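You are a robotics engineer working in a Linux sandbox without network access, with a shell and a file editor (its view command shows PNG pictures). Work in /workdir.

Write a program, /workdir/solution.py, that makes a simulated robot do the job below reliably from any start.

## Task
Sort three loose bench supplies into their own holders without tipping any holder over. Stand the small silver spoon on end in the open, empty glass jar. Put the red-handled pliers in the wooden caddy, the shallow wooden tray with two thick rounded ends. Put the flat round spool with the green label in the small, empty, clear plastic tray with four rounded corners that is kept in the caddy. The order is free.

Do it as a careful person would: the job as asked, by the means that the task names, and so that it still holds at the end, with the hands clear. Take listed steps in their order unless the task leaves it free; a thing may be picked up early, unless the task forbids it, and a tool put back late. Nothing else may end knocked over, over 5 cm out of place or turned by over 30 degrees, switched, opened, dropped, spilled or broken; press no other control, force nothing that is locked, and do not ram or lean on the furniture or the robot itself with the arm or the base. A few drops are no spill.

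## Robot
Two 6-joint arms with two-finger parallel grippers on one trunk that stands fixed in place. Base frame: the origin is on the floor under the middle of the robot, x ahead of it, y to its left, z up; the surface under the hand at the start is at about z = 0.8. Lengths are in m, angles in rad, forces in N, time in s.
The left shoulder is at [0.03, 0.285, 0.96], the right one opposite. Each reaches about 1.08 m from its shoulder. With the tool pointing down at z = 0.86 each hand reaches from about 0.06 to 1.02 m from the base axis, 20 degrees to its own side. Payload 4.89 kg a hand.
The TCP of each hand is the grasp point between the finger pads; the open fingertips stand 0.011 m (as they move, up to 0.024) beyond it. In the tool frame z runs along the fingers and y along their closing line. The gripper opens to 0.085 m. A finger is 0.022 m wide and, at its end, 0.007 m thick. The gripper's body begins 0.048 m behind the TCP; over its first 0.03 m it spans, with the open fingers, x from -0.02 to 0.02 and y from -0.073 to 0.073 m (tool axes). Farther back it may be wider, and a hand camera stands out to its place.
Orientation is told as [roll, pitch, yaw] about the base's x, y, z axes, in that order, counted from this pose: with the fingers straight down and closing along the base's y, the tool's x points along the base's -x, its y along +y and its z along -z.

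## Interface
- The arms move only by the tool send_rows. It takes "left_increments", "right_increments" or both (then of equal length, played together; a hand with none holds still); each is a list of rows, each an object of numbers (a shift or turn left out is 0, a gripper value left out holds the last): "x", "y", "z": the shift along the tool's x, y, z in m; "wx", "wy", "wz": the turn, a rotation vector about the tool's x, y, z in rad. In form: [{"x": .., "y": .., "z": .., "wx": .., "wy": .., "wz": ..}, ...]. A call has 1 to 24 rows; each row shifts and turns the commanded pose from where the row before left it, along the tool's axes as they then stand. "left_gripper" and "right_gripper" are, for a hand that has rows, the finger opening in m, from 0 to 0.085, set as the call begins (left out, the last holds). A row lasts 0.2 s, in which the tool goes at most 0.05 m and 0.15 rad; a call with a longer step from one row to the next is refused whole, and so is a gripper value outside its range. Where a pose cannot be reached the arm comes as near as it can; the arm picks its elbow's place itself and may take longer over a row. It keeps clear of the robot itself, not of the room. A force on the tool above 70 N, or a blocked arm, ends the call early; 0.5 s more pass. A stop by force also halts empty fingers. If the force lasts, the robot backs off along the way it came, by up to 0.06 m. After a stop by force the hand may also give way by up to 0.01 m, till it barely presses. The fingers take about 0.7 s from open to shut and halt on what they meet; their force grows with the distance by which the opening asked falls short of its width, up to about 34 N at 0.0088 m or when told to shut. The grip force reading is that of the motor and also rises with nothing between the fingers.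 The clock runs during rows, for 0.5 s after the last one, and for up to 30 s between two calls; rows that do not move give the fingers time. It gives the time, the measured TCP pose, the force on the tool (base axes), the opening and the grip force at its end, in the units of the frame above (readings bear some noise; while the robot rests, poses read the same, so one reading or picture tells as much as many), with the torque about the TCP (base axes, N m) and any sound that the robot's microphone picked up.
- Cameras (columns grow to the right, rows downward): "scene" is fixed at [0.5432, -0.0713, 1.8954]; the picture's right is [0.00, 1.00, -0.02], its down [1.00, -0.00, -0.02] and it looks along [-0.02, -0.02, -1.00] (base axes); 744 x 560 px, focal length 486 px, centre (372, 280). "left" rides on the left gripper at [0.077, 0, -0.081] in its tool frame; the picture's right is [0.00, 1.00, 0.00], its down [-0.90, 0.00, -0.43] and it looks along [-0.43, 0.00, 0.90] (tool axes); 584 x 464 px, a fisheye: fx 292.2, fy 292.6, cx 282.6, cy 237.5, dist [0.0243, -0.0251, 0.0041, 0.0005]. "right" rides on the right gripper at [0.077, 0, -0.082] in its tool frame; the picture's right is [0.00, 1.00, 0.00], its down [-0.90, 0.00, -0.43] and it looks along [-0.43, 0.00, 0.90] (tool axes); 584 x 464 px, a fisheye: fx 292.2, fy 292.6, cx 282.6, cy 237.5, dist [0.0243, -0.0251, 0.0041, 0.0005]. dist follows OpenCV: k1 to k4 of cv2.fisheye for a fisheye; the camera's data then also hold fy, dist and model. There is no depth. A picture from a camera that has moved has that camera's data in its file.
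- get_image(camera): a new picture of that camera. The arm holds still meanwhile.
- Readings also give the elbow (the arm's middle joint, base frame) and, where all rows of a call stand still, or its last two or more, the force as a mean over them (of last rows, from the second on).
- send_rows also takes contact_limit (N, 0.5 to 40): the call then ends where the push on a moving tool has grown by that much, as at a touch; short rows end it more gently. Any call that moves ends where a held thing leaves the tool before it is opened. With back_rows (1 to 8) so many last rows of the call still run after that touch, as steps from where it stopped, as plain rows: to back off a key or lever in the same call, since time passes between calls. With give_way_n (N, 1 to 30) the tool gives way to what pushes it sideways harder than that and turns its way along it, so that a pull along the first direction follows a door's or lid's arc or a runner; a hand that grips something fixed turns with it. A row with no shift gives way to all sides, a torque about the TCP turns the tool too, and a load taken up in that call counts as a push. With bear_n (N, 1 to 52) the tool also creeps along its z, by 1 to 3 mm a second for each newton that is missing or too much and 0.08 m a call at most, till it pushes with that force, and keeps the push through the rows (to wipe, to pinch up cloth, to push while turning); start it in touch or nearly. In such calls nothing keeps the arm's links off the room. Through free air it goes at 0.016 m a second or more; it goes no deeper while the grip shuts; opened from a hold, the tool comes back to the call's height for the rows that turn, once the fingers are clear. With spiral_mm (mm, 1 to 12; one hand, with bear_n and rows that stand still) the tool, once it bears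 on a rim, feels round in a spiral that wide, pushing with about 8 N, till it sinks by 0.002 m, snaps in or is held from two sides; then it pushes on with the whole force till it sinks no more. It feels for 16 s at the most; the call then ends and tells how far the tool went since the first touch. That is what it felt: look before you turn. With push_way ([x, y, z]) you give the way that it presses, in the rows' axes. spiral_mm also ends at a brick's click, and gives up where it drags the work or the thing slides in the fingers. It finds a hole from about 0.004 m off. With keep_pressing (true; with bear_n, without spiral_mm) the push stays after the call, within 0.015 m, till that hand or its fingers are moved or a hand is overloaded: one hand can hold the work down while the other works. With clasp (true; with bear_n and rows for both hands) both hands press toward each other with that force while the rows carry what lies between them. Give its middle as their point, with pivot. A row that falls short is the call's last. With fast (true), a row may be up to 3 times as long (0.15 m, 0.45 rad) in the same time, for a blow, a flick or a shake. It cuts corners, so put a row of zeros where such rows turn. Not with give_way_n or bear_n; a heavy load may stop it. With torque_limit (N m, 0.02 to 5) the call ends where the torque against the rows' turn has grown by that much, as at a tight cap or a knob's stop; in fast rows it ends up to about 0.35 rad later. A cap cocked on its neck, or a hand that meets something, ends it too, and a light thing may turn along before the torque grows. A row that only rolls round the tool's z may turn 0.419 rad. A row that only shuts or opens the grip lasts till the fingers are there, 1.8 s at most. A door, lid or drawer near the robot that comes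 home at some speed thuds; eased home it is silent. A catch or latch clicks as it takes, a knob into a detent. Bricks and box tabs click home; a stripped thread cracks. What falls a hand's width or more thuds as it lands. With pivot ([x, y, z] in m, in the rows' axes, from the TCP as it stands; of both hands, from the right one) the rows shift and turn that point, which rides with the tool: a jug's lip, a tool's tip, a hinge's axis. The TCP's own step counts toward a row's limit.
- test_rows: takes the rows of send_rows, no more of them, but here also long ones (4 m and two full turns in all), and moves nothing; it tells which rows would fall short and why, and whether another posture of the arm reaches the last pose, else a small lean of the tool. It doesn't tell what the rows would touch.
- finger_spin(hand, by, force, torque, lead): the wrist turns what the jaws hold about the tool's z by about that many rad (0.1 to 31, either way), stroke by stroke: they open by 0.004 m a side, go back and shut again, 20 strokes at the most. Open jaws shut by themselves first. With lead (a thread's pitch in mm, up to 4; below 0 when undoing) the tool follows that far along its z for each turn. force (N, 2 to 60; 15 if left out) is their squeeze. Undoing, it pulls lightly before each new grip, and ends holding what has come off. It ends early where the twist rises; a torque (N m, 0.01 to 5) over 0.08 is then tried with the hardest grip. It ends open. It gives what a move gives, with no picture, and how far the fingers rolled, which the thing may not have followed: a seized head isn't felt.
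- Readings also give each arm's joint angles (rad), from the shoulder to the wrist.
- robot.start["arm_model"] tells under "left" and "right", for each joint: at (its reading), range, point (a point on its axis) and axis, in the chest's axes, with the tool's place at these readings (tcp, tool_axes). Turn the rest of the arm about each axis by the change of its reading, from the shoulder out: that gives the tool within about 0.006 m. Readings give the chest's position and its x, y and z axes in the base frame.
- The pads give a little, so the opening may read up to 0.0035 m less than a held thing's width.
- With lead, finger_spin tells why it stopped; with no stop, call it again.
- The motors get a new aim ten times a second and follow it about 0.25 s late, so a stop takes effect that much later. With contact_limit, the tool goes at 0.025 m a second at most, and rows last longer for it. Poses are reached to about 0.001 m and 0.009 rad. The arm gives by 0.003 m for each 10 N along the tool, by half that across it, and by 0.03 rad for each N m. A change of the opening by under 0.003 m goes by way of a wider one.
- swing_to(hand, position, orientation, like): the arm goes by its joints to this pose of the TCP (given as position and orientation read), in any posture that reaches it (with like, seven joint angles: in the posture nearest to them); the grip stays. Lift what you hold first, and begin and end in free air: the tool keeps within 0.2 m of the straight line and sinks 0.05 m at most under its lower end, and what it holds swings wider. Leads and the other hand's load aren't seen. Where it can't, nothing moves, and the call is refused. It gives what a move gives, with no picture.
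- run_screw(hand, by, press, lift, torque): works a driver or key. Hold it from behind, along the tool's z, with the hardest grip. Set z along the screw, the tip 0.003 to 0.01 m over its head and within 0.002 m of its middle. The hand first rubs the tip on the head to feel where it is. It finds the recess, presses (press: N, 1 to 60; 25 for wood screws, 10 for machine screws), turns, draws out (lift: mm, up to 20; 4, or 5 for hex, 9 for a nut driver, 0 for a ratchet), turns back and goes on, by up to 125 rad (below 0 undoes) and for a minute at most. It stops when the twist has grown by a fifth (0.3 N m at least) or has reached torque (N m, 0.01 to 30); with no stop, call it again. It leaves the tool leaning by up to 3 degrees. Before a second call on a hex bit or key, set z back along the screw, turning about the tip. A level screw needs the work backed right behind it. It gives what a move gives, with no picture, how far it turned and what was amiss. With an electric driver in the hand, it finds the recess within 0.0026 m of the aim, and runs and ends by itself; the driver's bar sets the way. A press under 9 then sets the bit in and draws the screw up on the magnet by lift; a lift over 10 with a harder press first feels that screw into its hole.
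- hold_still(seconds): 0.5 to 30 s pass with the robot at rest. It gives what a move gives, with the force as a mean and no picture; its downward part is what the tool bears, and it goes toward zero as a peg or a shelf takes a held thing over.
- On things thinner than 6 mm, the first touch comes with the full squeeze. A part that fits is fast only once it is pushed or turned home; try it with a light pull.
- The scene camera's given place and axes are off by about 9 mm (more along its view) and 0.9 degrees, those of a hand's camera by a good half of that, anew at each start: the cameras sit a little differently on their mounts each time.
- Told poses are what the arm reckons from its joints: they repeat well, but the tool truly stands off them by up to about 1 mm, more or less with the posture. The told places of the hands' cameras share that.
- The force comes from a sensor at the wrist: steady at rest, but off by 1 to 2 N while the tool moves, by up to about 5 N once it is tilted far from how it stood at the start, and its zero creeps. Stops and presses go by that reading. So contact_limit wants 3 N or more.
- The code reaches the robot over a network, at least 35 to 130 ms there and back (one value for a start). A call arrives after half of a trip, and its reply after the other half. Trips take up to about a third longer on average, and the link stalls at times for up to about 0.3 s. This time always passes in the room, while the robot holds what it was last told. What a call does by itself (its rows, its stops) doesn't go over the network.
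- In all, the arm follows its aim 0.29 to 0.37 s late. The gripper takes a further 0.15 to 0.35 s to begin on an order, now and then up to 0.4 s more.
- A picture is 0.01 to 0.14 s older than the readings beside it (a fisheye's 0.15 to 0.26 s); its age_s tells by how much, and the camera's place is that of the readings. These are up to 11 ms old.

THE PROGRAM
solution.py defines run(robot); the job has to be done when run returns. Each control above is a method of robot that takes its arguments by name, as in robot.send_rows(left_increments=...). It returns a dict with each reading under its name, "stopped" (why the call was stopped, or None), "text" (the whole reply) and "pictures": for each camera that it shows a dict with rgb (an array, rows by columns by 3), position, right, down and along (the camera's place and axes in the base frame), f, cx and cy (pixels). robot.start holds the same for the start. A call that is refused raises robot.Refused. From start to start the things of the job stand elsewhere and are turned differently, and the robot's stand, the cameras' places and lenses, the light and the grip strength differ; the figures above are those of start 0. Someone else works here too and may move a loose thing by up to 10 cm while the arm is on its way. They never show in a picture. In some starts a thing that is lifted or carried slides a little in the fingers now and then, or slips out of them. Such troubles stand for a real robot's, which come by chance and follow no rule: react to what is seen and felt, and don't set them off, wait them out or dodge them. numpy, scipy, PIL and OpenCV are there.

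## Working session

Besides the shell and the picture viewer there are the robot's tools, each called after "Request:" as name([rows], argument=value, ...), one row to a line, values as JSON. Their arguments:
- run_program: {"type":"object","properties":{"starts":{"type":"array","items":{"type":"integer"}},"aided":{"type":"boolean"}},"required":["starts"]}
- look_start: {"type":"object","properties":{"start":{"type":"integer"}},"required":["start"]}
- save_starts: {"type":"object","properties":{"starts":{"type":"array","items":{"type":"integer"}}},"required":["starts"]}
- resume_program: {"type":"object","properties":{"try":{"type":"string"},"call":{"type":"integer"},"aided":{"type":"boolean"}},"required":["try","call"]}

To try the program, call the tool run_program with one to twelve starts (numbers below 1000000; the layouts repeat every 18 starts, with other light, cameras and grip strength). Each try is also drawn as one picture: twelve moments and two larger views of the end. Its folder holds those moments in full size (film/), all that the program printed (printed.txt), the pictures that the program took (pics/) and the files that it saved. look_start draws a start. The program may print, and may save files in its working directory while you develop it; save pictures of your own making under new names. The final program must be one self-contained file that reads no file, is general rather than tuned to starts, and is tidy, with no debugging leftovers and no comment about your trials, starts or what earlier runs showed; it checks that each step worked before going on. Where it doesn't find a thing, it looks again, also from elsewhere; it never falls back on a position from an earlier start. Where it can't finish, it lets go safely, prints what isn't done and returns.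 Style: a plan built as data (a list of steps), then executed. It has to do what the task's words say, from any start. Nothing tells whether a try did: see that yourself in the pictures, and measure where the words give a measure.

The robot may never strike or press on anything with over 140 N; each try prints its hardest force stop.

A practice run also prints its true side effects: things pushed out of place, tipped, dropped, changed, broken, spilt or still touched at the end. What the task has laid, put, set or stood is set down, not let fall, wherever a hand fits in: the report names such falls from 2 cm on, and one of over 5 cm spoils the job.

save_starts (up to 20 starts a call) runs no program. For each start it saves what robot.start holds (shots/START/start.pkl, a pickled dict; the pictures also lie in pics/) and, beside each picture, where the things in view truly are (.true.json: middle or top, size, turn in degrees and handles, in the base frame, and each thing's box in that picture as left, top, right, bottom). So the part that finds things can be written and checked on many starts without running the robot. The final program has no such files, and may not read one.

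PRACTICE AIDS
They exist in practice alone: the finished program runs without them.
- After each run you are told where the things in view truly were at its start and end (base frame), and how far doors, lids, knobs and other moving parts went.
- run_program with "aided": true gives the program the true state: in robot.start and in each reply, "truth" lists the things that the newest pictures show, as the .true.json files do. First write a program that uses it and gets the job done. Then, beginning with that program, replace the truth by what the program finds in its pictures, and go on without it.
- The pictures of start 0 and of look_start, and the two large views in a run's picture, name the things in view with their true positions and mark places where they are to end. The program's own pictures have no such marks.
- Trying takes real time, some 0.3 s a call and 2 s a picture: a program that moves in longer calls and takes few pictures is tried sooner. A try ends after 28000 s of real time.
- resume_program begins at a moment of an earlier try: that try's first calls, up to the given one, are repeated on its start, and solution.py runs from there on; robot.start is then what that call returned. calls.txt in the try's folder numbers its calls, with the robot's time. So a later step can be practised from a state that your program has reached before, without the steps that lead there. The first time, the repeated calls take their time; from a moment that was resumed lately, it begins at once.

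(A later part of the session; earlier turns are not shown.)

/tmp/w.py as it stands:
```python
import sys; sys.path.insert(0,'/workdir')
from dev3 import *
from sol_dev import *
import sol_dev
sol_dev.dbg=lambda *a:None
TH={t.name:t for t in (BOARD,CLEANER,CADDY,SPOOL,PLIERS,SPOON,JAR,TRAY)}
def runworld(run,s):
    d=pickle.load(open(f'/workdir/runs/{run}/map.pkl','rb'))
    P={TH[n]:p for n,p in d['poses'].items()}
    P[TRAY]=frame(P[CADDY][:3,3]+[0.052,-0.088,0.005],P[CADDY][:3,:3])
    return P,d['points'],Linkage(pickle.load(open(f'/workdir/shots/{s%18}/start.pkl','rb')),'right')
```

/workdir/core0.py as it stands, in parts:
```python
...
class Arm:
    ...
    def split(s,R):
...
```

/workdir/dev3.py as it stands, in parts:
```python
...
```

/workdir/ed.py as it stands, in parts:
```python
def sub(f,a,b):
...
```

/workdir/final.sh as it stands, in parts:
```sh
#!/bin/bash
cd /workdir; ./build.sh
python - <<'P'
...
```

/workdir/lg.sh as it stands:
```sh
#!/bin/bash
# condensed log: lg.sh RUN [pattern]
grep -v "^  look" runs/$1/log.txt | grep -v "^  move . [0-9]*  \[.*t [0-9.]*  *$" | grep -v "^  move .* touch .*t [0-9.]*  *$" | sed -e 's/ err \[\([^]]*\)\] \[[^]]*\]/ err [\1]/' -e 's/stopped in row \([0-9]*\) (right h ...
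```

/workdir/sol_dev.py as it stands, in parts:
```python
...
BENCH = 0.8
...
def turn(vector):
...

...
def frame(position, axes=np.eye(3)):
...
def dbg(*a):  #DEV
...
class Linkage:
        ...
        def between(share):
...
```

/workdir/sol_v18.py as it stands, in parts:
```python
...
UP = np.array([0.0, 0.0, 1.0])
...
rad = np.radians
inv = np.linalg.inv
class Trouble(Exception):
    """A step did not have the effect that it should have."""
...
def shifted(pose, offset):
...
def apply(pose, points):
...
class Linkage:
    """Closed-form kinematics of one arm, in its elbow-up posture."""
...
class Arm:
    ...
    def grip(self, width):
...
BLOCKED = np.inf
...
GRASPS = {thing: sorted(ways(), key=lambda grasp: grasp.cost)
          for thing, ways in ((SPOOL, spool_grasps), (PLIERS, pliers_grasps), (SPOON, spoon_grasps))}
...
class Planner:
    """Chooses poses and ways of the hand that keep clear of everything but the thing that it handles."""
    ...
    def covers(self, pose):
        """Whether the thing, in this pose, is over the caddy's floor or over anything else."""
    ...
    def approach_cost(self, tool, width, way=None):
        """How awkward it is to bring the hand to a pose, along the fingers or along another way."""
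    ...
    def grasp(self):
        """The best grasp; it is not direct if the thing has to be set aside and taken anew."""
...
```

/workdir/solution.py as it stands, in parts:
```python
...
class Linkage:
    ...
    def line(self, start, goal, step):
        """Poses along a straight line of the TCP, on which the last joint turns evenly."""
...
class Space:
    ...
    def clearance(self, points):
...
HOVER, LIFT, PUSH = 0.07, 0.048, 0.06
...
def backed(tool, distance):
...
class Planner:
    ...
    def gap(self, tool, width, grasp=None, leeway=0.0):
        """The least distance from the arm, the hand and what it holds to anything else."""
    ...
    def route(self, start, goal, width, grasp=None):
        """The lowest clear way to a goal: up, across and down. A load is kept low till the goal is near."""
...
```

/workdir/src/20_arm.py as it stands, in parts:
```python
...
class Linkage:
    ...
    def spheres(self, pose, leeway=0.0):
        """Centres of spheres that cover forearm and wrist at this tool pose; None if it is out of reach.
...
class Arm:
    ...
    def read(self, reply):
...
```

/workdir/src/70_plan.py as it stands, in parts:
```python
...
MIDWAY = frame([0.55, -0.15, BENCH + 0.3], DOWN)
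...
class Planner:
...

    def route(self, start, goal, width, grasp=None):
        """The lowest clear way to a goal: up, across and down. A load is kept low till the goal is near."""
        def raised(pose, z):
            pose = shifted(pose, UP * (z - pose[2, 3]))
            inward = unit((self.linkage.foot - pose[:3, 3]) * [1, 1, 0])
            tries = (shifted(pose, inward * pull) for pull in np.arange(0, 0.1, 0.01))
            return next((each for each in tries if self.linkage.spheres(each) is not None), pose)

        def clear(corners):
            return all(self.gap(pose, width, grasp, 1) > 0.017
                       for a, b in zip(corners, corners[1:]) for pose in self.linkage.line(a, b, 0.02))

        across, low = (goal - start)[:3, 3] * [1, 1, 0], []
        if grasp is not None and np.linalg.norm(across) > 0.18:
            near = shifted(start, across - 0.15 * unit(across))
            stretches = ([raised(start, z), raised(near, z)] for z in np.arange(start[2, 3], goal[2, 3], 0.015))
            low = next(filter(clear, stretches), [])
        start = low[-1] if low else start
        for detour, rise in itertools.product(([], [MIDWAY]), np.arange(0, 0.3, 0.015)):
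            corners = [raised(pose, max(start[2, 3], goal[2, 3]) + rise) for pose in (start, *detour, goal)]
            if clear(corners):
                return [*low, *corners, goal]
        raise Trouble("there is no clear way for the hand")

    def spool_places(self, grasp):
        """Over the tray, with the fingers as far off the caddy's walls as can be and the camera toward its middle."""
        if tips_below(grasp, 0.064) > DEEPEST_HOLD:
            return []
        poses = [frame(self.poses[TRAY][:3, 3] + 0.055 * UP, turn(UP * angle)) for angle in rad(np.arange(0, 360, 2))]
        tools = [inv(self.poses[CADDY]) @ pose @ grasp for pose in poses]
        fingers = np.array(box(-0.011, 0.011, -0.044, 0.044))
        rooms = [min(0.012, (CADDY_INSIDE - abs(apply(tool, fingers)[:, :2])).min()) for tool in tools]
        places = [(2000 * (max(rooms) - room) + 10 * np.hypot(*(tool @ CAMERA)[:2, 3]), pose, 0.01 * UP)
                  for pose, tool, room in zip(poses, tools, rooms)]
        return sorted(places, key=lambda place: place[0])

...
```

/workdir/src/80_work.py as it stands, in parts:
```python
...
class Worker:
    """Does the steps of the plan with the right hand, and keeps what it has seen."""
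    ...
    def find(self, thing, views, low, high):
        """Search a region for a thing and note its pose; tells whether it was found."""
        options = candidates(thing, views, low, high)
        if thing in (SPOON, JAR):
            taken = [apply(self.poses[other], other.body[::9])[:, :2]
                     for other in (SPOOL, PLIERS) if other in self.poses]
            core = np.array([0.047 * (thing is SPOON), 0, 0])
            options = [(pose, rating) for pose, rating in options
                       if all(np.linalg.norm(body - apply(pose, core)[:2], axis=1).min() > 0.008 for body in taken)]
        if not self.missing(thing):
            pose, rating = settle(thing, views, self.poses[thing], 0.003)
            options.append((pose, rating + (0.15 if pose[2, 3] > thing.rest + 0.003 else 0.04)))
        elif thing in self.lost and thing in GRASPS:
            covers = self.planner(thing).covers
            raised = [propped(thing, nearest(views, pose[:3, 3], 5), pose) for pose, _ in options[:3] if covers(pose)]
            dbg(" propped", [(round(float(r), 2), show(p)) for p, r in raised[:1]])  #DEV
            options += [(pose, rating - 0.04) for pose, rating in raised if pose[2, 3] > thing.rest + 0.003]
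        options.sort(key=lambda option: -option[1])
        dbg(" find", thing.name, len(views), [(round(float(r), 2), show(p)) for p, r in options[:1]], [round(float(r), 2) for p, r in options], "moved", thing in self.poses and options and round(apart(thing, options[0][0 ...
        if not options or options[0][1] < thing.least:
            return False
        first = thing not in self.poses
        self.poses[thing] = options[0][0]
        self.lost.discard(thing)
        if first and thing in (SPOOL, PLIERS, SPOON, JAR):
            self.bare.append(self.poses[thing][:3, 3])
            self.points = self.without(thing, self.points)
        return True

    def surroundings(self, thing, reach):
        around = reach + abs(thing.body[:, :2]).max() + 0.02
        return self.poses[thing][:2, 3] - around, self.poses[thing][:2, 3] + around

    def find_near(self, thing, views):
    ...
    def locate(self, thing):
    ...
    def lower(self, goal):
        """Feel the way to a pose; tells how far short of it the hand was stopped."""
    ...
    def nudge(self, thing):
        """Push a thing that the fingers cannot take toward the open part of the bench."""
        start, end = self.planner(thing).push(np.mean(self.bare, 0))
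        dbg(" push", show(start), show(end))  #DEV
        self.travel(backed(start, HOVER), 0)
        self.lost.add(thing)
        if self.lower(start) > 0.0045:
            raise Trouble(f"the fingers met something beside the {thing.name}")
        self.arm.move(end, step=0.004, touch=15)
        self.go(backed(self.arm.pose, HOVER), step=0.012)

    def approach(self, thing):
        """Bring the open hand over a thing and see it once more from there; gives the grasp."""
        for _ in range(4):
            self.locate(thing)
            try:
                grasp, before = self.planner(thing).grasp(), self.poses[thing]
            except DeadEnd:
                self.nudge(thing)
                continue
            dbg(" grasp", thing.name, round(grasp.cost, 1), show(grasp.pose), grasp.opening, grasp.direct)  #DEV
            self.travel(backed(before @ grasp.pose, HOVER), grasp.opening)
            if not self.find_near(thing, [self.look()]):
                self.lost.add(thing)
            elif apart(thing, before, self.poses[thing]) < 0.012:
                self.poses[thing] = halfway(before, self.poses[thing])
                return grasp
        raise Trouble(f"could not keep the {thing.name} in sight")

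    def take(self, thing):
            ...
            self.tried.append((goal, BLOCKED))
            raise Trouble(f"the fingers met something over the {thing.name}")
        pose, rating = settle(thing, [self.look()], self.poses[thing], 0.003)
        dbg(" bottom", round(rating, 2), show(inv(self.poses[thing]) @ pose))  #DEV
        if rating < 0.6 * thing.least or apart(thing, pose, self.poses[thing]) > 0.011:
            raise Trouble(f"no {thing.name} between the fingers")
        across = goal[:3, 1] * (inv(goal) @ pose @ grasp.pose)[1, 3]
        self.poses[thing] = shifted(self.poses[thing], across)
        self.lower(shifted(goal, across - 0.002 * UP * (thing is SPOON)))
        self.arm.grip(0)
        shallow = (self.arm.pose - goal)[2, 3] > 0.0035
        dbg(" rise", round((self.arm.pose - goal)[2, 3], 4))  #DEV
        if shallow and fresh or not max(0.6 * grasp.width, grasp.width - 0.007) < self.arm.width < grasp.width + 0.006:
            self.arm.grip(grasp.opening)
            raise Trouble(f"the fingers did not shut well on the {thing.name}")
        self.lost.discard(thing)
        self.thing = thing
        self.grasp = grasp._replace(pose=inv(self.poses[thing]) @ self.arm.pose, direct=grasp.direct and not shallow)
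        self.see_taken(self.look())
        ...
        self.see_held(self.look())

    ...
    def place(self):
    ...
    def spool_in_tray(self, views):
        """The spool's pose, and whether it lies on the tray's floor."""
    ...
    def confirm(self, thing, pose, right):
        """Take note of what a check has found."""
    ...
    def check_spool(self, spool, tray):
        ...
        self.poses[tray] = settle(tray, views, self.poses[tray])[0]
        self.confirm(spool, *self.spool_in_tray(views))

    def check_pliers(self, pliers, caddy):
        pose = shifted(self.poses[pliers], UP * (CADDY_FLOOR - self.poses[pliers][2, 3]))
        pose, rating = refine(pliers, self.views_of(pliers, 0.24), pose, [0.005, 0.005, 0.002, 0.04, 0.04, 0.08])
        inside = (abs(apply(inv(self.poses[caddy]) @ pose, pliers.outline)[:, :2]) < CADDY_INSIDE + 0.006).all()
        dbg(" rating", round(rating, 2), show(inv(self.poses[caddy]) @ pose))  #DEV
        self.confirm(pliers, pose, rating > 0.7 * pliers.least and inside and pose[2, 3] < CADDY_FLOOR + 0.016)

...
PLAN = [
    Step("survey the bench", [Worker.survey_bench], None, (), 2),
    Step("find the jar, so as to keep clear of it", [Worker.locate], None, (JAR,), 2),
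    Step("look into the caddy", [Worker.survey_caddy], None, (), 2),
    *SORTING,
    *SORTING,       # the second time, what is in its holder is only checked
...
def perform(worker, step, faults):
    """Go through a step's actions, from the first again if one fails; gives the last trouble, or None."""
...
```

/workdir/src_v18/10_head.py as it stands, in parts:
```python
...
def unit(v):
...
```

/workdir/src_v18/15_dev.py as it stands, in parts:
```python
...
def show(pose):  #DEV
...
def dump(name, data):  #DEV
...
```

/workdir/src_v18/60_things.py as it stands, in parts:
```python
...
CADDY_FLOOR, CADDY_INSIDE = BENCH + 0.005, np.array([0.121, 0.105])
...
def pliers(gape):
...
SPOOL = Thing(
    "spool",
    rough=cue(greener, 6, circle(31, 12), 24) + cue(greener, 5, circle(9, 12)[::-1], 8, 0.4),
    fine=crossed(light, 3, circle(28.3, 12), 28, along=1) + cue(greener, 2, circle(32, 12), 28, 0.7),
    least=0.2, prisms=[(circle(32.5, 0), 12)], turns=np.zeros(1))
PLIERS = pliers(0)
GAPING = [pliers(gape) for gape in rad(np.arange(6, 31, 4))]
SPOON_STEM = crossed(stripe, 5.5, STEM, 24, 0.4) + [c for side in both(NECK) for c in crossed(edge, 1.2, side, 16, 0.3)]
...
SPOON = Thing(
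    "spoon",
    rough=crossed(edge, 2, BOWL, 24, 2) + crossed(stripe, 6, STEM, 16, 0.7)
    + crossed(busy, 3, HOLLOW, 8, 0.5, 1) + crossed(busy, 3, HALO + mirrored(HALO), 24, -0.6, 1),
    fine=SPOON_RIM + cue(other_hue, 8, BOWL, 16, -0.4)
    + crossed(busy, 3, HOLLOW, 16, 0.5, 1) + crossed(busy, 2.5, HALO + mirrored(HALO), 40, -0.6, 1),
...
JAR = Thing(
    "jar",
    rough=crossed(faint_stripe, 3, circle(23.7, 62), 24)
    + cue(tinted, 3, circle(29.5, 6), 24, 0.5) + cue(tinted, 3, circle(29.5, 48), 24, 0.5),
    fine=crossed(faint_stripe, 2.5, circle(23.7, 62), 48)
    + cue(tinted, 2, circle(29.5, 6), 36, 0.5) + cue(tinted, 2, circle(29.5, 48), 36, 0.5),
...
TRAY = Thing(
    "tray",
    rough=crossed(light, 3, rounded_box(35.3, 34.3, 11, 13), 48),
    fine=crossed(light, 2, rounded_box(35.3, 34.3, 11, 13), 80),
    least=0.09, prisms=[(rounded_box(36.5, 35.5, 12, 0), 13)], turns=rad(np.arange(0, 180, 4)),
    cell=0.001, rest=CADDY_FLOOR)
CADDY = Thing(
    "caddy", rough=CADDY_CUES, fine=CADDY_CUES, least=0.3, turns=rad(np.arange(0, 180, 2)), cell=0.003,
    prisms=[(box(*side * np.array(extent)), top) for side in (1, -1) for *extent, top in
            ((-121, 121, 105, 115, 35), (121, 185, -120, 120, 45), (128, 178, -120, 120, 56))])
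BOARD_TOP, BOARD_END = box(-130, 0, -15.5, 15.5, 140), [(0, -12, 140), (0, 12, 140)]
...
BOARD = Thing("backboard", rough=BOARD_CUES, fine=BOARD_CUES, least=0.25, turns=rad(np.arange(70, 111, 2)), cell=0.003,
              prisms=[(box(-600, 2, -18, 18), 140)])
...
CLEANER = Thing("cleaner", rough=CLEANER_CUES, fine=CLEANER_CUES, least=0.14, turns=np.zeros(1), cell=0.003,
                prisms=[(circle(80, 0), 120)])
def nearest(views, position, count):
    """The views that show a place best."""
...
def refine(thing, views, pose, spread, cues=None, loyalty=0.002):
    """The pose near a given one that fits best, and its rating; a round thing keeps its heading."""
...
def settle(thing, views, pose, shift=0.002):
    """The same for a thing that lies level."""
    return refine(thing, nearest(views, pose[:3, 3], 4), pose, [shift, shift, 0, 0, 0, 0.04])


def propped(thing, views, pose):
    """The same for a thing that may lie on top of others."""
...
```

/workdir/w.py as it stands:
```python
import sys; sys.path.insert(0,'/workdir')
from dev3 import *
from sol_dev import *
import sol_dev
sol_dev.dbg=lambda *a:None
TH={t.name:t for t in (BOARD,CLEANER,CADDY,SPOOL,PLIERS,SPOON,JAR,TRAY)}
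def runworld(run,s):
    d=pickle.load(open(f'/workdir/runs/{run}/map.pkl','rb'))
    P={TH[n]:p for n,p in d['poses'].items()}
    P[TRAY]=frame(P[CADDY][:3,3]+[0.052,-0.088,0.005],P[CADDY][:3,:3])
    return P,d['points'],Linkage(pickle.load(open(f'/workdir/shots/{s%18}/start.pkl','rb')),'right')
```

```bash
cd /workdir; cat > /tmp/e2.py <<'E'
import sys; sys.path.insert(0,'/workdir')
from ed import *
sub('80_work.py','''            covers = self.planner(thing).covers
            raised = [propped(thing, nearest(views, pose[:3, 3], 5), pose) for pose, _ in options[:3] if covers(pose)]
            dbg(" propped", [(round(float(r), 2), show(p)) for p, r in raised[:1]])  #DEV
            options += [(pose, rating - 0.04) for pose, rating in raised if pose[2, 3] > thing.rest + 0.003]
''','''            options = [self.fallen(thing, views, *option) for option in options[:3]] + options[3:]
''')
sub('80_work.py','''    def surroundings(self, thing, reach):
''','''    def fallen(self, thing, views, pose, rating):
        """A better pose and rating, if there is any, for a thing that may have come down in the caddy or on others."""
        planner, views = self.planner(thing), nearest(views, pose[:3, 3], 5)
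        if not planner.covers(pose):
            return pose, rating
        ground = planner.ground(pose)
        pose = shifted(pose, UP * (ground - pose[2, 3]))
        options = [settle(form, views, pose, 0.003) for form in [thing, *AJAR * (thing is PLIERS)]]
        raised, rating = propped(thing, views, pose)
        dbg(" propped", round(rating, 2), show(raised), "level", [round(float(r), 2) for _, r in options])  #DEV
        options += [(raised, rating - 0.04)] * bool(raised[2, 3] > ground + 0.002)
        return max(options, key=lambda option: option[1])

    def surroundings(self, thing, reach):
''')
sub('60_things.py','''GAPING = [''','''AJAR = [pliers(gape) for gape in rad([2.5, 5])]
GAPING = [''')
sub('80_work.py','''        """Push a thing that the fingers cannot take toward the open part of the bench."""
''','''        """Push a thing that the fingers cannot take toward the open part of the bench, unless it is in its holder."""
        if thing is PLIERS and self.lies_in_caddy(self.poses[thing]):
            self.placed.add(thing)
            raise Trouble("the pliers have fallen into the caddy, where the fingers cannot get at them")
''')
sub('80_work.py','''        inside = (abs(apply(inv(self.poses[caddy]) @ pose, pliers.outline)[:, :2]) < CADDY_INSIDE + 0.006).all()
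''','')
sub('80_work.py','''rating > 0.7 * pliers.least and inside and pose[2, 3] < CADDY_FLOOR + 0.016)''','''rating > 0.7 * pliers.least and self.lies_in_caddy(pose))''')
sub('80_work.py','''    def check_pliers(self, pliers, caddy):
''','''    def lies_in_caddy(self, pose):
        outline = apply(inv(self.poses[CADDY]) @ pose, PLIERS.outline)
        return (abs(outline[:, :2]) < CADDY_INSIDE + 0.006).all() and pose[2, 3] < CADDY_FLOOR + 0.016

    def check_pliers(self, pliers, caddy):
''')
sub('80_work.py','''        self.confirm(spool, *self.spool_in_tray(views))
''','''        if not self.spool_in_tray(views)[1]:
            self.find_near(tray, views)
        self.confirm(spool, *self.spool_in_tray(views))
''')
sub('80_work.py','''        self.lower(shifted(goal, across - 0.002 * UP * (thing is SPOON)))
''','''        below = self.poses[thing][2, 3] - self.planner().ground(self.poses[thing])
        deeper = 0.002 * (thing is SPOON) + (0 if fresh else np.clip(below, 0, 0.008))
        self.lower(shifted(goal, across - deeper * UP))
''')
sub('80_work.py','''            self.arm.grip(grasp.opening)
            raise Trouble(f"the fingers did not shut well''','''            self.arm.grip(grasp.opening)
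            self.tried.append((goal, 0 if fresh else BLOCKED))
            raise Trouble(f"the fingers did not shut well''')
E
python3 /tmp/e2.py; ./build.sh; cat build.sh final.sh
cat > /tmp/pl2.py <<'E'
from w import *
runs={}
for r in sorted(glob.glob('/workdir/runs/01[1267]_*')):
    r=r.split('/')[-1]; runs[int(r.split('start')[1])%18]=r
import sol_v18 as O
TO={t.name:t for t in (O.BOARD,O.CLEANER,O.CADDY,O.SPOOL,O.PLIERS,O.SPOON,O.JAR,O.TRAY)}
part=int(sys.argv[1])
for s,run in sorted(runs.items())[part::2]:
    P,R,L=runworld(run,s)
    LO=O.Linkage(pickle.load(open(f'/workdir/shots/{s%18}/start.pkl','rb')),'right')
    out=[]
    for t in (SPOOL,PLIERS,SPOON):
        res=[]
        for mod,lk,PP,th in ((O,LO,{TO[k.name]:v for k,v in P.items()},TO[t.name]),(sol_dev,L,P,t)):
            pl=mod.Planner(lk,R,PP,th)
            try:
                g=pl.grasp(); tool=PP[th]@g.pose
                res.append('%.1f%s+%.1f p%.1f'%(g.cost,'' if g.direct else '*',pl.approach_cost(tool,g.opening),pl.place((g if g.direct else mod.GRASPS[th][0]).pose,g.width)[0]))
            except Exception as e: res.append(type(e).__name__)
        out.append(res[0] if res[0]==res[1] else ' => '.join(res))
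        P.pop(t)
    print(s,' | '.join(out),flush=True)
E
cd /tmp; (python3 pl2.py 0 > o0.txt &  python3 pl2.py 1 > o1.txt; wait); sort -n o0.txt o1.txt
```

```text
#!/bin/bash
cd /workdir; cat src/[0-9]*.py > sol_dev.py
#!/bin/bash
cd /workdir; ./build.sh
python - <<'P'
import re
s=''.join(l for l in open('sol_dev.py') if '#DEV' not in l)
s=re.sub(r'\n{4,}','\n\n\n',s)
s=re.sub(r'\n+(# -{20,})',r'\n\n\n\1',s)
open('sol_final.py','w').write(s.rstrip()+'\n')
P
0 0.0+0.0 p1.4 | 2.9+4.5 p4.2 | KeyError
1 0.0+0.0 p1.0 | 1.8+0.0 p7.1 | 13.3*+2.5 p8.0
2 0.0+0.0 p1.2 | 2.0+0.2 p4.0 | 9.4*+0.1 p8.1
3 0.0+0.0 p1.4 | 2.0+0.0 p6.7 | 1.3+3.5 p7.5
4 0.0+0.0 p1.5 | 0.0+0.2 p3.7 | 3.4+0.1 p4.9
5 0.0+0.0 p1.3 | 2.2+0.8 p4.7 | 11.5*+2.0 p8.0
6 0.0+0.2 p1.3 | 3.0+0.6 p6.6 | 8.8*+0.1 p8.1
7 0.0+0.0 p1.5 | 2.5+0.0 p6.8 | 0.7+0.0 p8.1
8 0.0+0.0 p1.1 | 0.0+0.0 p4.0 | 8.8*+0.1 p8.0
9 0.0+0.0 p1.3 | 7.0*+1.6 p3.3 | 8.8*+0.1 p8.1
10 0.0+0.4 p1.3 | 0.0+1.9 p4.6 | 0.7+0.1 p8.0 => 0.7+0.1 p8.1
11 0.0+0.0 p1.0 | 0.7+0.1 p3.7 | 4.1+6.8 p4.2
12 0.0+0.0 p1.4 | 0.7+0.0 p4.1 | 8.8*+0.1 p8.0
13 0.0+0.0 p1.1 | 7.2+0.3 p1.7 | 0.7+0.2 p8.0
14 0.0+0.0 p1.6 | 2.5+0.2 p6.2 | 3.1+6.5 p8.5
15 0.0+0.0 p1.3 | 0.0+0.0 p3.9 | 10.1*+1.1 p8.0 => 9.4*+2.3 p8.0
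16 0.0+0.0 p1.4 | 1.5+0.0 p3.7 | 8.8*+0.0 p8.0
17 0.0+0.0 p1.7 | 0.0+0.0 p4.0 | 8.8*+0.2 p8.0 => 8.8*+0.2 p8.1
```

```bash
cd /workdir; cat > /tmp/e3.py <<'E'
import sys; sys.path.insert(0,'/workdir')
from ed import *
between('80_work.py','''        ground = planner.ground(pose)
''','''    def surroundings''','''        ground = planner.ground(pose)
        pose, rating = settle(thing, views, shifted(pose, UP * (ground - pose[2, 3])), 0.003)
        raised, raised_rating = propped(thing, views, pose)
        dbg(" propped", round(raised_rating, 2), show(raised), "level", round(rating, 2))  #DEV
        if raised_rating > rating + 0.04 and raised[2, 3] > ground + 0.002:
            return raised, raised_rating - 0.04
        return pose, rating

''')
sub('60_things.py','''    """The same for a thing that lies level."""
    return refine(thing, nearest(views, pose[:3, 3], 4), pose, [shift, shift, 0, 0, 0, 0.04])
''','''    """The same for a thing that lies level; pliers may lie a little open."""
    views, spread = nearest(views, pose[:3, 3], 4), [shift, shift, 0, 0, 0, 0.04]
    pose, rating = refine(thing, views, pose, spread)
    forms = AJAR if thing is PLIERS and 0.27 < rating < 0.48 else []
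    return max([(pose, rating), *(refine(form, views, pose, spread) for form in forms)], key=lambda option: option[1])
''')
E
python3 /tmp/e3.py; ./build.sh
cat > /workdir/harness.py <<'E'

_run = run
def run(robot):
    import pickle
    d = pickle.load(open(STATE, "rb"))
    TH = {t.name: t for t in (BOARD, CLEANER, CADDY, SPOOL, PLIERS, SPOON, JAR, TRAY)}
    if "arm_model" not in robot.start:
        robot.start["arm_model"] = pickle.load(open(f"/workdir/shots/{LAYOUT}/start.pkl", "rb"))["arm_model"]
    worker = Worker(robot)
    worker.mount, worker.points = d["mount"], d["points"]
    worker.poses = {TH[n]: p for n, p in d["poses"].items()}
    worker.bare = [worker.poses[t][:3, 3] for t in (SPOOL, PLIERS, SPOON, JAR)]
    setup(worker)
    for step in PLAN[FIRST:]:
        print(step.text, perform(worker, step, (Trouble, robot.Refused)))
E
cat sol_dev.py harness.py - > solution.py <<'E'
STATE, LAYOUT, FIRST = "/workdir/state79.pkl", 7, 4
def setup(w):
    w.placed.add(SPOOL); w.poses[SPOOL] = shifted(frame(w.poses[TRAY][:3, 3]), 0.001 * UP)
    w.lost.add(PLIERS); w.poses[PLIERS] = frame([*w.arm.pose[:2, 3], BENCH], turn(UP * rad(-95)))
E
```

```text
(no output)
```

Request:
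resume_program(try="018_start79", call=117, aided=true)

```text
start 79: the program ran to its end; ended at 359 s after 94 calls; force stops 0; side effects: pliers was let fall 5 cm into its place; picture: runs/023_start79/film.png
truly, at the start (base frame, m): bead spoon middle [0.444, -0.172, 0.807], turned 162.0 degrees; empty bead jar middle [0.57, -0.136, 0.839], turned -161.0 degrees; pliers middle [0.964, -0.154, 0.808], turned 139.0 degrees; wooden caddy middle [0.521, 0.126, 0.828], turned 83.0 degrees; stretch cord spool middle [0.739, -0.186, 0.806], turned -40.0 degrees; clear spool tray middle [0.573, 0.038, 0.812], turned 83.0 degrees; cleaner lid middle [0.681, -0.35, 0.916], turned to -0.0 degrees (shut 0.0, open 100.0); ultrasonic cleaner middle [0.697, -0.35, 0.855], turned 90.0 degrees; cleaner start key middle [0.781, -0.35, 0.854], slid to -0.0 (shut 0.0, open 0.002); ultrasonic cleaner plug middle [0.408, -0.3, 0.885], turned 90.0 degrees; ultrasonic cleaner cord middle [0.496, -0.328, 0.811]; beaded bangle middle [0.66, -0.51, 0.804], turned 90.0 degrees; beaded bangle middle [0.57, -0.51, 0.804], turned 90.0 degrees; water jug middle [0.83, -0.53, 0.872], turned -180.0 degrees; needle case cap middle [0.629, -0.038, 0.818], turned 83.0 degrees; glue carton middle [0.601, 0.165, 0.818], turned 83.0 degrees
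truly, at the end (base frame, m): bead spoon middle [0.579, -0.142, 0.865], turned 139.0 degrees; empty bead jar middle [0.57, -0.136, 0.839], turned -161.0 degrees; pliers middle [0.459, 0.145, 0.813], turned -112.0 degrees; wooden caddy middle [0.52, 0.125, 0.828], turned 83.0 degrees; stretch cord spool middle [0.571, 0.038, 0.812], turned -104.0 degrees; clear spool tray middle [0.572, 0.037, 0.812], turned 83.0 degrees; ultrasonic cleaner plug middle [0.408, -0.3, 0.885], turned 90.0 degrees; cleaner lid middle [0.681, -0.35, 0.916], turned to -0.0 degrees (shut 0.0, open 100.0); needle case cap middle [0.627, -0.04, 0.818], turned 83.0 degrees; ultrasonic cleaner cord middle [0.496, -0.328, 0.811]; clear thread spool middle [0.496, 0.038, 0.81], turned 90.0 degrees; ultrasonic cleaner middle [0.697, -0.35, 0.855], turned 90.0 degrees; spool plug middle [0.509, 0.069, 0.811], turned 164.0 degrees; beading wire spool middle [0.54, 0.108, 0.812], turned 32.0 degrees; UV resin lamp plug middle [0.408, 0.61, 0.885], turned 90.0 degrees; cleaner start key middle [0.781, -0.35, 0.854], slid to -0.0 (shut 0.0, open 0.002)
truly, parts that move: cleaner lid turns from 0 (shut) to 100 (open) degrees: -0 at the start, -0 to -0 on the way, -0 at the end; cleaner start key slides from 0 (shut) to 2 (open) mm: -0 at the start, -0 to -0 on the way, -0 at the end; tweezer leg turns from 0 (shut) to 2 (open) degrees: -0 at the start, -0 to 0.9 on the way, -0 at the end
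put the pliers in the caddy None
stand the spoon in the jar None
put the spool in the clear tray None
put the pliers in the caddy None
stand the spoon in the jar None
take the hand away None
```

```bash
cd /workdir; ./lg.sh 023_start79 | head -40
```

```text
== fetch ['pliers', 'caddy']
 propped 0.4 [486 156.2 825.1] [1.9 10.2 -93.9] level 0.46
 propped 0.22 [525.6 152.5 811.7] [9.6 1.3 -99.9] level 0.22
 propped 0.19 [451.1 153.6 812.6] [-8.2 7.3 -81.2] level 0.18
 find pliers 2 [(0.46, '[485.7 153.7 805.] [0 0 -93.8]')] [0.46, 0.22, 0.18, 0.14] moved 18.7
 grasp options 247 direct 8.4 any 5.6
 grasp pliers 4.7 [-42 0 20.9] [180 0 -6.] 0.072 True
 find pliers 1 [(0.64, '[485.4 153.9 805.] [0 0 -94.]')] [0.64, 0.44, 0.21, 0.21, 0.2] moved 0.7
 bottom 0.51 [-1.3 0.1 0.] [0 0 0.2]
 grip 0 -> 0.0569 35.2 F [0.4, 0.6, 2.3] t 227.3 
 rise 0.0005
 TRUE pliers (0.477, 0.153, 0.813) -95.0 1 (0.803, 0.823) in tool [44 4 14.]
 taken [0 -0.4 0.] [0 0 -1.3]
 TRUE pliers (0.476, 0.153, 0.86) -95.0 2 (0.85, 0.87) in tool [44 4 14.]
 held pliers 0.51 0.51 change [-0.1 -0.1 1.] [0.2 0.5 0.1]
== lay_pliers ['pliers', 'caddy']
 place [467.4 144.7 805.] [0 0 -111.8]
 TRUE pliers (0.46, 0.145, 0.862) -111.0 1 (0.852, 0.872) in tool [45 3 14.]
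 under caddy 0.25
 held pliers 0.54 0.55 change [0 -0.8 2.2] [-1.3 1.8 0.4]
 move r 11 touch [0.4821 0.1829 0.8265] err [-0.2 -0.6 2.1] w 0.0564 F [0.1, 0.1, -1.9] t 244.1 TOUCH
 grip 0.0664 -> 0.0665 0.1 F [0.7, 0.3, 0.0] t 245.4 
 TRUE pliers (0.459, 0.145, 0.813) -112.0 1 (0.803, 0.823) in tool [22 6 139.]
 rating 0.49 [12.5 56.3 9.6] [1.7 -1 164.1]
 check pliers [467.1 145.2 809.6] [1.7 -1 -112.7] True
== fetch ['spoon', 'jar']
 grasp options 566 direct 8.8 any 0.7
 grasp spoon 0.7 [-21.8 0 27.1] [180 -19 -0.] 0.024 True
 find spoon 1 [(0.6, '[444.9 -170.2 800.] [0 0 162.9]')] [0.6, 0.57, 0.4, 0.31, 0.29, 0.25, 0.24, 0.18] moved 1.5
 bottom 0.57 [0.1 -0.1 0.] [0 0 -0.1]
 grip 0 -> 0.0077 35.7 F [0.0, 0.3, 4.0] t 279.3 
 rise -0.0006
 TRUE spoon (0.444, -0.171, 0.807) 163.0 0 (0.8, 0.814) in tool [16 -1 26.]
 taken [0 -1.2 -0.] [0 0 -0.2]
 TRUE spoon (0.459, -0.176, 0.851) 162.0 1 (0.844, 0.858) in tool [15 -1 26.]
 held spoon 0.5 0.52 change [0.1 0.3 0.4] [-0.1 0 -0.5]
== carry ['spoon', 'jar']
 place [574.4 -113.5 879.2] [0 77 -100.]
 TRUE spoon (0.619, -0.145, 0.926) -100.0 29 (0.885, 0.967) in tool [16 1 26.]
 held spoon 0.49 0.52 change [0.4 0.5 -1.7] [-0.1 -0.2 -0.1]
```

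```bash
cd /workdir; cp sol_v18.py solution.py; cat > /tmp/rt3.py <<'E'
from w import *
runs={}
for r in sorted(glob.glob('/workdir/runs/01[1267]_*')):
    r=r.split('/')[-1]; runs[int(r.split('start')[1])%18]=r
part=int(sys.argv[1])
for s,run in sorted(runs.items())[part::2]:
    P,R,L=runworld(run,s)
    P[SPOOL]=P[TRAY]
    pl=Planner(L,R,P,PLIERS); g=pl.grasp()
    start=backed(P[PLIERS]@g.pose,LIFT)
    c,pose,way=pl.place(g.pose,g.width)
    if pose is None: print(s,'none'); continue
    goal=shifted(pose,way)@g.pose
    cs=pl.route(start,goal,g.width,g.pose)
    hs=[(c@inv(g.pose))[2,3]-0.805 for c in cs]
    # what limits the low way
    lim=[]
    z=goal[2,3]
    for p in L.line(frame([*start[:2,3],z],start[:3,:3]),goal,0.02):
        th=apply(p@inv(g.pose),PLIERS.outline); cl=pl.space.clearance(th)
        lim.append((round(pl.gap(p,g.width,g.pose,1)*1e3),pl.ground(p@inv(g.pose))>BENCH))
    print(s,np.round(np.array(hs)*1e3),' '.join(f'{a}{"*" if b else ""}' for a,b in lim),flush=True)
E
cd /tmp; (python3 rt3.py 0 > o0.txt &  python3 rt3.py 1 > o1.txt; wait); sort -n o0.txt o1.txt
```

```text
0 [78. 78. 48.] 30 42 53 53 53 53 53 50 47 46 40 24 10 0 0 0 0 0 0* 0* 0* 0* 0* 2* 9* 14* 23* 22*
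1 [78. 78. 48.] 36 44 44 43 43 42 39 37 29 24 22 21 20 18 18 16 11* 9* 14* 20* 26* 27* 27* 21* 14*
2 [78. 78. 48.] 40 44 43 43 43 43 42 35 33 33 33 33 33 24 18 18 18 13 14 13* 11* 13* 13* 23* 28* 27* 22* 14*
3 [78. 78. 48.] 47 50 45 45 45 44 43 39 37 32 28 10 2 1 0 0 1 1 2* 6* 10* 8* 13* 24* 28* 28* 21*
4 [78. 78. 48.] 45 43 43 43 43 39 34 33 33 33 33 29 21 18 18 18 18 8 0* 8* 10* 16* 22* 28* 29* 22* 15*
5 [78. 78. 48.] 43 46 52 51 51 50 50 50 49 43 41 35 29 28 29 28 28 28 13 0 0 0 0 0 0* 2* 8* 13* 16* 24* 28* 29* 22*
6 [198. 198.  48.] 16 12 5 -2 -6 -10 -11 -11 -8 -4 0 3 6 2 0 0 2 7 9 8 8 0 0 0 0 0 0 0 0 0 0 0* 1* 0* 2* 5* 7* 6* 4* 2* 0* 2* 6* 10* 12* 16*
7 [78. 78. 48.] 46 50 49 47 45 44 42 37 34 32 29 29 23 16 8 6 3 3 4 4 5* 5* 7* 8* 10* 23* 28* 29* 22*
8 [123. 123.  48.] 31 10 0 0 2 18 13 3 0 0 0 0 0 0* 0* 4* 9* 11* 18* 25* 28* 25* 18*
9 none
10 [78. 78. 48.] 28 39 30 13 0 0 0 0 0 0 6 0* 0* 0* 4* 9* 15* 23* 33* 25* 15*
11 [78. 78. 48.] 32 32 30 32 34 38 43 34 19 7 0 0 0 0 0 0 0 0 0* 3* 8* 11* 12* 13* 13* 14* 18* 18* 18* 27* 28* 27* 20* 15*
12 [78. 78. 48.] 47 43 43 43 40 34 32 15 0 0 0 0 0 0* 0* 4* 10* 15* 18* 29* 29* 22* 15*
13 [93. 93. 48.] 53 51 48 46 43 39 38 36 34 32 30 28 27 24 23 20 15 10 2 0* 2* 10* 16* 24* 28* 24* 18*
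14 [93. 93. 48.] 49 48 50 42 39 38 38 38 37 36 35 31 27 20 18 6 0 0* 1* 8* 15* 22* 27* 28* 21* 14*
15 [93. 93. 48.] 34 20 10 9 7 6 8 9 17 10 0 0 0 4 6 8 10* 12* 16* 18* 18* 18* 18* 28* 25* 16*
16 [78. 78. 48.] 42 40 38 30 19 13 14 4 0 0 0 0* 0* 0* 0* 0* 0* 2* 10* 20* 31* 23*
17 [78. 78. 48.] 53 50 45 43 43 33 19 7 0 0 0 0 0 0* 0* 0* 0* 8* 14* 23* 29* 25* 14*
```

```bash
cd /workdir; cat > /tmp/e4.py <<'E'
import sys; sys.path.insert(0,'/workdir')
from ed import *
sub('80_work.py','''        """Push a thing that the fingers cannot take toward the open part of the bench, unless it is in its holder."""
        if thing is PLIERS and self.lies_in_caddy(self.poses[thing]):
            self.placed.add(thing)
            raise Trouble("the pliers have fallen into the caddy, where the fingers cannot get at them")
''','''        """Push a thing that the fingers cannot take toward the open part of the bench."""
''')
sub('80_work.py','''            self.locate(thing)
            try:
''','''            self.locate(thing)
            if thing is PLIERS and self.lies_in_caddy(self.poses[thing]):
                self.placed.add(thing)
                raise Trouble("the pliers seem to have come down in the caddy")
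            try:
''')
between('70_plan.py','''    def route(self''','''    def spool_places''','''    def route(self, start, goal, width, grasp=None):
        """The lowest clear way to a goal: up, across and down. A load is kept as low as can be."""
        def raised(pose, z):
            pose = shifted(pose, UP * (z - pose[2, 3]))
            inward = unit((self.linkage.foot - pose[:3, 3]) * [1, 1, 0])
            tries = (shifted(pose, inward * pull) for pull in np.arange(0, 0.1, 0.01))
            return next((each for each in tries if self.linkage.spheres(each) is not None), pose)

        def way(corners):
            return corners[:1] + [pose for a, b in zip(corners, corners[1:]) for pose in self.linkage.line(a, b, 0.024)[1:]]

        def clear(poses):
            return all(self.gap(pose, width, grasp, 1) > 0.017 for pose in poses)

        def sagging(poses, most):
            steps = np.arange(0.005, most + 0.001, 0.005)
            drops = [0.005 * len(list(itertools.takewhile(lambda drop: clear([shifted(pose, -drop * UP)]), steps)))
                     for pose in poses]
            return [shifted(pose, -drop * UP) for pose, drop in zip(poses, ndimage.minimum_filter(drops, 3))]

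        across, low = (goal - start)[:3, 3] * [1, 1, 0], []
        if grasp is not None and np.linalg.norm(across) > 0.18:
            near = shifted(start, across - 0.15 * unit(across))
            stretches = ([raised(start, z), raised(near, z)] for z in np.arange(start[2, 3], goal[2, 3] - 0.01, 0.015))
            low = next((stretch for stretch in stretches if clear(way(stretch))), [])
        start = low[-1] if low else start
        for detour, rise in itertools.product(([], [MIDWAY]), np.arange(0, 0.3, 0.015)):
            corners = [raised(pose, max(start[2, 3], goal[2, 3]) + rise) for pose in (start, *detour, goal)]
            if clear(way(corners)):
                return [*low, *(sagging(way(corners), rise) if rise and grasp is not None else corners), goal]
        raise Trouble("there is no clear way for the hand")

''')
sub('60_things.py','(128, 178, -120, 120, 56)','(128, 178, -120, 120, 55)')
E
python3 /tmp/e4.py; ./build.sh
python3 - <<'E'
s=open('/tmp/rt3.py').read()
s=s[:s.index('    # what limits')]+'''    print(s,round(dt,1),' '.join(f'{h*1e3:.0f}{"*" if pl.ground(c@inv(g.pose))>BENCH else ""}' for h,c in zip(hs,cs)),flush=True)
'''
s=s.replace("    cs=pl.route(start,goal,g.width,g.pose)\n","    import time; t0=time.time(); cs=pl.route(start,goal,g.width,g.pose); dt=time.time()-t0\n")
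open('/tmp/rt4.py','w').write(s)
E
cd /tmp; (python3 rt4.py 0 > o0.txt &  python3 rt4.py 1 > o1.txt; wait); sort -n o0.txt o1.txt
```

```text
0 0.2 48 48 48 48 48 48 48 48 48 68 68 68 68 68 68 68* 68* 68* 68* 68* 68* 58* 48* 48*
1 0.1 48 48 48 48 48 48 48 48 48 48 48 48 58 68* 68* 68* 58* 48* 48* 53* 53* 48*
2 0.1 48 48 48 48 48 48 48 48 48 48 48 48 48 53 53 53 63 63* 63* 53* 53* 48* 53* 53* 48*
3 0.1 48 48 48 48 48 48 48 48 48 63 63 63 63 63 63 63* 63* 63* 58* 58* 53* 48* 48* 48*
4 0.1 48 48 48 48 48 48 48 48 48 48 48 48 48 63 68 68* 68* 68* 63* 48* 48* 53* 53* 48*
5 0.2 48 48 48 48 48 48 48 48 48 48 48 48 48 48 48 63 68 68 68 68 68* 68* 68* 63* 58* 48* 48* 48* 48*
6 0.5 183 183 183 183 183 188 188 188 189 184 189 189 189 174 129 94 115 115 115 115 115 115 115 114 114 104* 79* 74* 74* 69* 64* 58* 63* 63* 63* 63* 63* 63* 63* 48*
7 0.1 48 48 48 48 48 48 48 48 48 48 53 58 63 63 68 68 68* 63* 63* 63* 63* 63* 63* 63* 48*
8 0.2 78 113 113 113 113 113 113 113 68 68 68 68* 68* 68* 68* 58* 48* 48* 48* 48*
9 0.3 183 187 191 190 189 179 68 73 78 78 78* 79* 79* 75* 76* 72* 73* 48*
10 0.1 48 48 68 68 68 68 68 68 68 68* 68* 68* 68* 68* 63* 48* 53* 53* 48*
11 0.1 48 48 48 48 48 48 63 68 68 68 68 68 68 68 68 68* 68* 68* 63* 58* 58* 53* 53* 48* 48* 48* 53* 53* 48*
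12 0.1 48 48 48 48 48 58 68 68 68 68 68 68 68* 68* 68* 63* 53* 48* 53* 53* 48*
13 0.2 48 47 46 45 44 43 43 42 41 41 41 41 46 56 82 82* 83* 79* 70* 46* 47* 48* 48*
14 0.1 48 48 48 48 48 48 48 48 48 48 48 53 78 78 78* 78* 78* 68* 53* 48* 53* 53* 48*
15 0.1 53 58 88 88 88 88 83 68 68 68 68 68 68 68 63* 58* 53* 48* 48* 48* 53* 53* 48*
16 0.1 48 48 48 68 68 68 68 68 68 68* 68* 68* 68* 68* 68* 68* 53* 48* 48*
17 0.1 48 48 48 48 48 68 68 68 68 68 68 68* 68* 68* 68* 68* 48* 53* 53* 48*
```

```bash
cd /workdir; grep -B3 -A3 "spoon slipped" runs/019_start79/log.txt | cut -c1-170; awk '$2>278 && $2<292' runs/019_start79/calls.txt; python3 - <<'E'
import pickle
d=pickle.load(open('/workdir/runs/019_start79/map.pkl','rb')); d['mount']=pickle.load(open('/workdir/runs/019_start79/seen.pkl','rb'))['mount']
d['poses']['tray']=pickle.load(open('/workdir/state79.pkl','rb'))['poses']['tray']
pickle.dump(d,open('/workdir/state79b.pkl','wb'))
E
grep "check pliers" runs/019_start79/log.txt
```

```text
 place [ 574.5 -113.7  879.2] [   0.   77. -100.]
  move r 19  [ 0.5013 -0.1753  0.9543] err [-120.5  -41.1    0.6] [-0.219  0.437 -1.422] w 0.0 F [0.2, 0.6, -0.2] t 288.6 stopped in row 7 (right hand): the held thing le
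  grip 0.02 -> 0.0199 0.1 F [-0.2, 0.8, -0.2] t 289.9  
!! the spoon slipped out of the fingers
== fetch ['spoon', 'jar']
  move r 8  [ 0.5264 -0.1437  0.9411] err [ 0.1  0.1 -0.3] [-0.002 -0.003 -0.003] w 0.0199 F [0.4, -0.1, 0.6] t 292.7  
   TRUE spoon (0.531, -0.196, 0.807) 162.0 5 (0.799, 0.815) in tool [-13. -47. 136.]
162 278.9 s send_rows
163 280.4 s send_rows
164 281.4 s hold_still
165 281.5 s get_image
166 283.4 s send_rows
167 284.4 s hold_still
168 284.5 s get_image
169 288.6 s send_rows
170 289.9 s send_rows
 check pliers [470.3 157.3 809.1] [  1.9  -0.5 -96.7] True
 check pliers [470.6 157.1 809.4] [  2.6  -0.5 -96.6] True
```

```bash
cd /workdir; cat sol_dev.py harness.py - > solution.py <<'E'
STATE, LAYOUT, FIRST = "/workdir/state79b.pkl", 7, 5
def setup(w):
    w.placed |= {SPOOL, PLIERS}; w.poses[SPOOL] = shifted(frame(w.poses[TRAY][:3, 3]), 0.001 * UP)
    w.poses[PLIERS] = frame([0.470, 0.157, 0.805], turn(UP * rad(-96.6)))
    w.lost.add(SPOON); w.poses[SPOON] = frame([*w.arm.pose[:2, 3], BENCH], turn(UP * rad(162)))
E
```

```text
(no output)
```

Request:
resume_program(try="019_start79", call=170, aided=true)

```text
start 79: the program ran to its end; ended at 426 s after 86 calls; force stops 0; side effects: none; picture: runs/024_start79/film.png
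truly, at the start (base frame, m): bead spoon middle [0.444, -0.172, 0.807], turned 162.0 degrees; empty bead jar middle [0.57, -0.136, 0.839], turned -161.0 degrees; pliers middle [0.964, -0.154, 0.808], turned 139.0 degrees; wooden caddy middle [0.521, 0.126, 0.828], turned 83.0 degrees; stretch cord spool middle [0.739, -0.186, 0.806], turned -40.0 degrees; clear spool tray middle [0.573, 0.038, 0.812], turned 83.0 degrees; cleaner lid middle [0.681, -0.35, 0.916], turned to -0.0 degrees (shut 0.0, open 100.0); ultrasonic cleaner middle [0.697, -0.35, 0.855], turned 90.0 degrees; cleaner start key middle [0.781, -0.35, 0.854], slid to -0.0 (shut 0.0, open 0.002); ultrasonic cleaner plug middle [0.408, -0.3, 0.885], turned 90.0 degrees; ultrasonic cleaner cord middle [0.496, -0.328, 0.811]; beaded bangle middle [0.66, -0.51, 0.804], turned 90.0 degrees; beaded bangle middle [0.57, -0.51, 0.804], turned 90.0 degrees; water jug middle [0.83, -0.53, 0.872], turned -180.0 degrees; needle case cap middle [0.629, -0.038, 0.818], turned 83.0 degrees; glue carton middle [0.601, 0.165, 0.818], turned 83.0 degrees
truly, at the end (base frame, m): bead spoon middle [0.574, -0.118, 0.872], turned -108.0 degrees; empty bead jar middle [0.57, -0.136, 0.839], turned -161.0 degrees; pliers middle [0.462, 0.155, 0.813], turned -96.0 degrees; wooden caddy middle [0.52, 0.125, 0.828], turned 83.0 degrees; stretch cord spool middle [0.572, 0.039, 0.812], turned -64.0 degrees; clear spool tray middle [0.573, 0.037, 0.812], turned 83.0 degrees; ultrasonic cleaner plug middle [0.408, -0.3, 0.885], turned 90.0 degrees; cleaner lid middle [0.681, -0.35, 0.916], turned to -0.0 degrees (shut 0.0, open 100.0); needle case cap middle [0.628, -0.039, 0.818], turned 83.0 degrees; ultrasonic cleaner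 cord middle [0.496, -0.328, 0.811]; clear thread spool middle [0.496, 0.038, 0.81], turned 90.0 degrees; ultrasonic cleaner middle [0.697, -0.35, 0.855], turned 90.0 degrees; spool plug middle [0.489, 0.085, 0.811], turned 90.0 degrees; beading wire spool middle [0.54, 0.109, 0.812], turned 32.0 degrees; UV resin lamp plug middle [0.408, 0.61, 0.885], turned 90.0 degrees; cleaner start key middle [0.781, -0.35, 0.854], slid to -0.0 (shut 0.0, open 0.002)
truly, parts that move: cleaner lid turns from 0 (shut) to 100 (open) degrees: -0 at the start, -0 to -0 on the way, -0 at the end; cleaner start key slides from 0 (shut) to 2 (open) mm: -0 at the start, -0 to -0 on the way, -0 at the end; tweezer leg turns from 0 (shut) to 2 (open) degrees: -0 at the start, -0 to 0.7 on the way, 0.1 at the end
stand the spoon in the jar None
put the spool in the clear tray None
put the pliers in the caddy None
stand the spoon in the jar None
take the hand away None
```

```bash
cd /workdir; cp sol_v18.py solution.py; ./lg.sh 024_start79 | head -50
```

```text
== fetch ['spoon', 'jar']
 propped 0.21 [527.4 -147.8 815.3] [-10.3 0.1 -137.5] level 0.21
 find spoon 2 [(0.51, '[533.9 -195.8 800.] [0 0 162.4]')] [0.51, 0.26, 0.21, -0.11] moved 39.1
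 grasp options 11 direct inf any 20.8
 grasp spoon 19.4 [2.2 8.2 30.] [158 -15 -0.] 0.018 False
 find spoon 1 [(0.58, '[532.1 -194.7 800.] [0 0 162.2]')] [0.58, 0.54, 0.33, 0.33, 0.29, 0.29, 0.22, 0.09] moved 2.2
 bottom 0.53 [0.8 1.5 0.] [0 0 -1.5]
 move r 2 touch [0.5278 -0.2029 0.8293] err [-0.1 0.7 1.8] w 0.018 F [-0.2, 0.7, 0.1] t 315.2 TOUCH
 grip 0 -> 0.006 34.3 F [-0.8, 0.6, -0.4] t 316.7 
 rise -0.0005
 TRUE spoon (0.531, -0.197, 0.807) 160.0 2 (0.799, 0.815) in tool [-7 -2 22.]
 taken [0.2 -1 -0.] [0 0 -1.8]
 TRUE spoon (0.537, -0.217, 0.849) 160.0 2 (0.842, 0.857) in tool [-8 -2 23.]
 held spoon 0.37 0.42 change [0.2 -0.7 0.6] [0.6 2.8 -0.]
 aside [462.5 -167.9 800.] [0 0 -24.7]
 TRUE spoon (0.463, -0.168, 0.847) -25.0 6 (0.838, 0.856) in tool [-8 0 23.]
 held spoon 0.36 0.41 change [0 0.6 -0.3] [-0.2 -0.8 0.4]
 move r 5 touch [0.4677 -0.162 0.8299] err [-0.3 -0.2 2.6] w 0.006 F [0.2, 0.8, 0.6] t 335.0 TOUCH
 grip 0.021 -> 0.0209 0.0 F [0.8, 1.1, -0.1] t 336.3 
 grasp options 601 direct 8.9 any 0.9
 grasp spoon 0.7 [-21.8 0 27.1] [180 -19 -0.] 0.024 True
 TRUE spoon (0.463, -0.168, 0.807) -25.0 5 (0.799, 0.815) in tool [15 -1 97.]
 find spoon 1 [(0.49, '[463.2 -167.5 800.] [0 0 -25.3]')] [0.49, 0.46, 0.29, 0.27, 0.27, 0.26, 0.25, 0.21] moved 2.0
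 bottom 0.44 [0 1.5 0.] [0 0 -0.9]
 move r 2 touch [0.4426 -0.158 0.8263] err [-1.1 -1 1.1] w 0.024 F [0.5, 1.0, -0.5] t 354.7 TOUCH
 grip 0 -> 0.0077 36.3 F [0.1, 0.5, 0.0] t 356.1 
 rise -0.0007
 TRUE spoon (0.463, -0.168, 0.807) -25.0 4 (0.799, 0.815) in tool [15 0 26.]
 taken [-0.6 -1 0.] [0 0 -0.4]
 TRUE spoon (0.448, -0.162, 0.852) -25.0 4 (0.844, 0.86) in tool [15 1 25.]
 held spoon 0.31 0.34 change [0 -0.2 -0.9] [0.3 -1.3 -0.2]
== carry ['spoon', 'jar']
 place [574.5 -113.7 879.2] [0 77 -100.]
 TRUE spoon (0.619, -0.144, 0.926) -100.0 29 (0.885, 0.967) in tool [16 1 26.]
 held spoon 0.48 0.51 change [0.6 -0.5 -0.6] [0.3 0.3 0.1]
 find jar 1 [(0.52, '[569.9 -133.1 800.] [0 0 0.]')] [0.52, 0.48, 0.14, 0.13, 0.1] moved 2.1
== stand_spoon ['spoon', 'jar']
 place [573.6 -111.8 879.2] [0 77 -100.]
 TRUE spoon (0.572, -0.119, 0.96) -98.0 78 (0.89, 1.031) in tool [16 0 25.]
 under jar 0.39
 held spoon 0.31 0.35 change [0.2 0 -1.5] [0.1 1.4 0.1]
 grip 0.0192 -> 0.0199 0.1 F [-1.6, 0.1, -2.2] t 381.6 
 TRUE spoon (0.574, -0.118, 0.872) -108.0 78 (0.802, 0.942) in tool [58 -47 97.]
 rating 0.29 jar 0.4
 check spoon [577.5 -108.8 872.3] [-1.1 77.2 -106.7] True
 seated 0.69 [0.3 0.7 1.4] [-0.3 0.5 -0.]
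 seated 0.69 [0.3 0.7 1.4] [-0.3 0.5 -0.]
 check spool [573.2 39.8 807.4] [-0.3 0.5 -0.] True
 rating 0.47 [24.2 54.6 8.1] [1 1.7 -180.]
 check pliers [470.2 156.4 808.1] [1 1.7 -96.7] True
```

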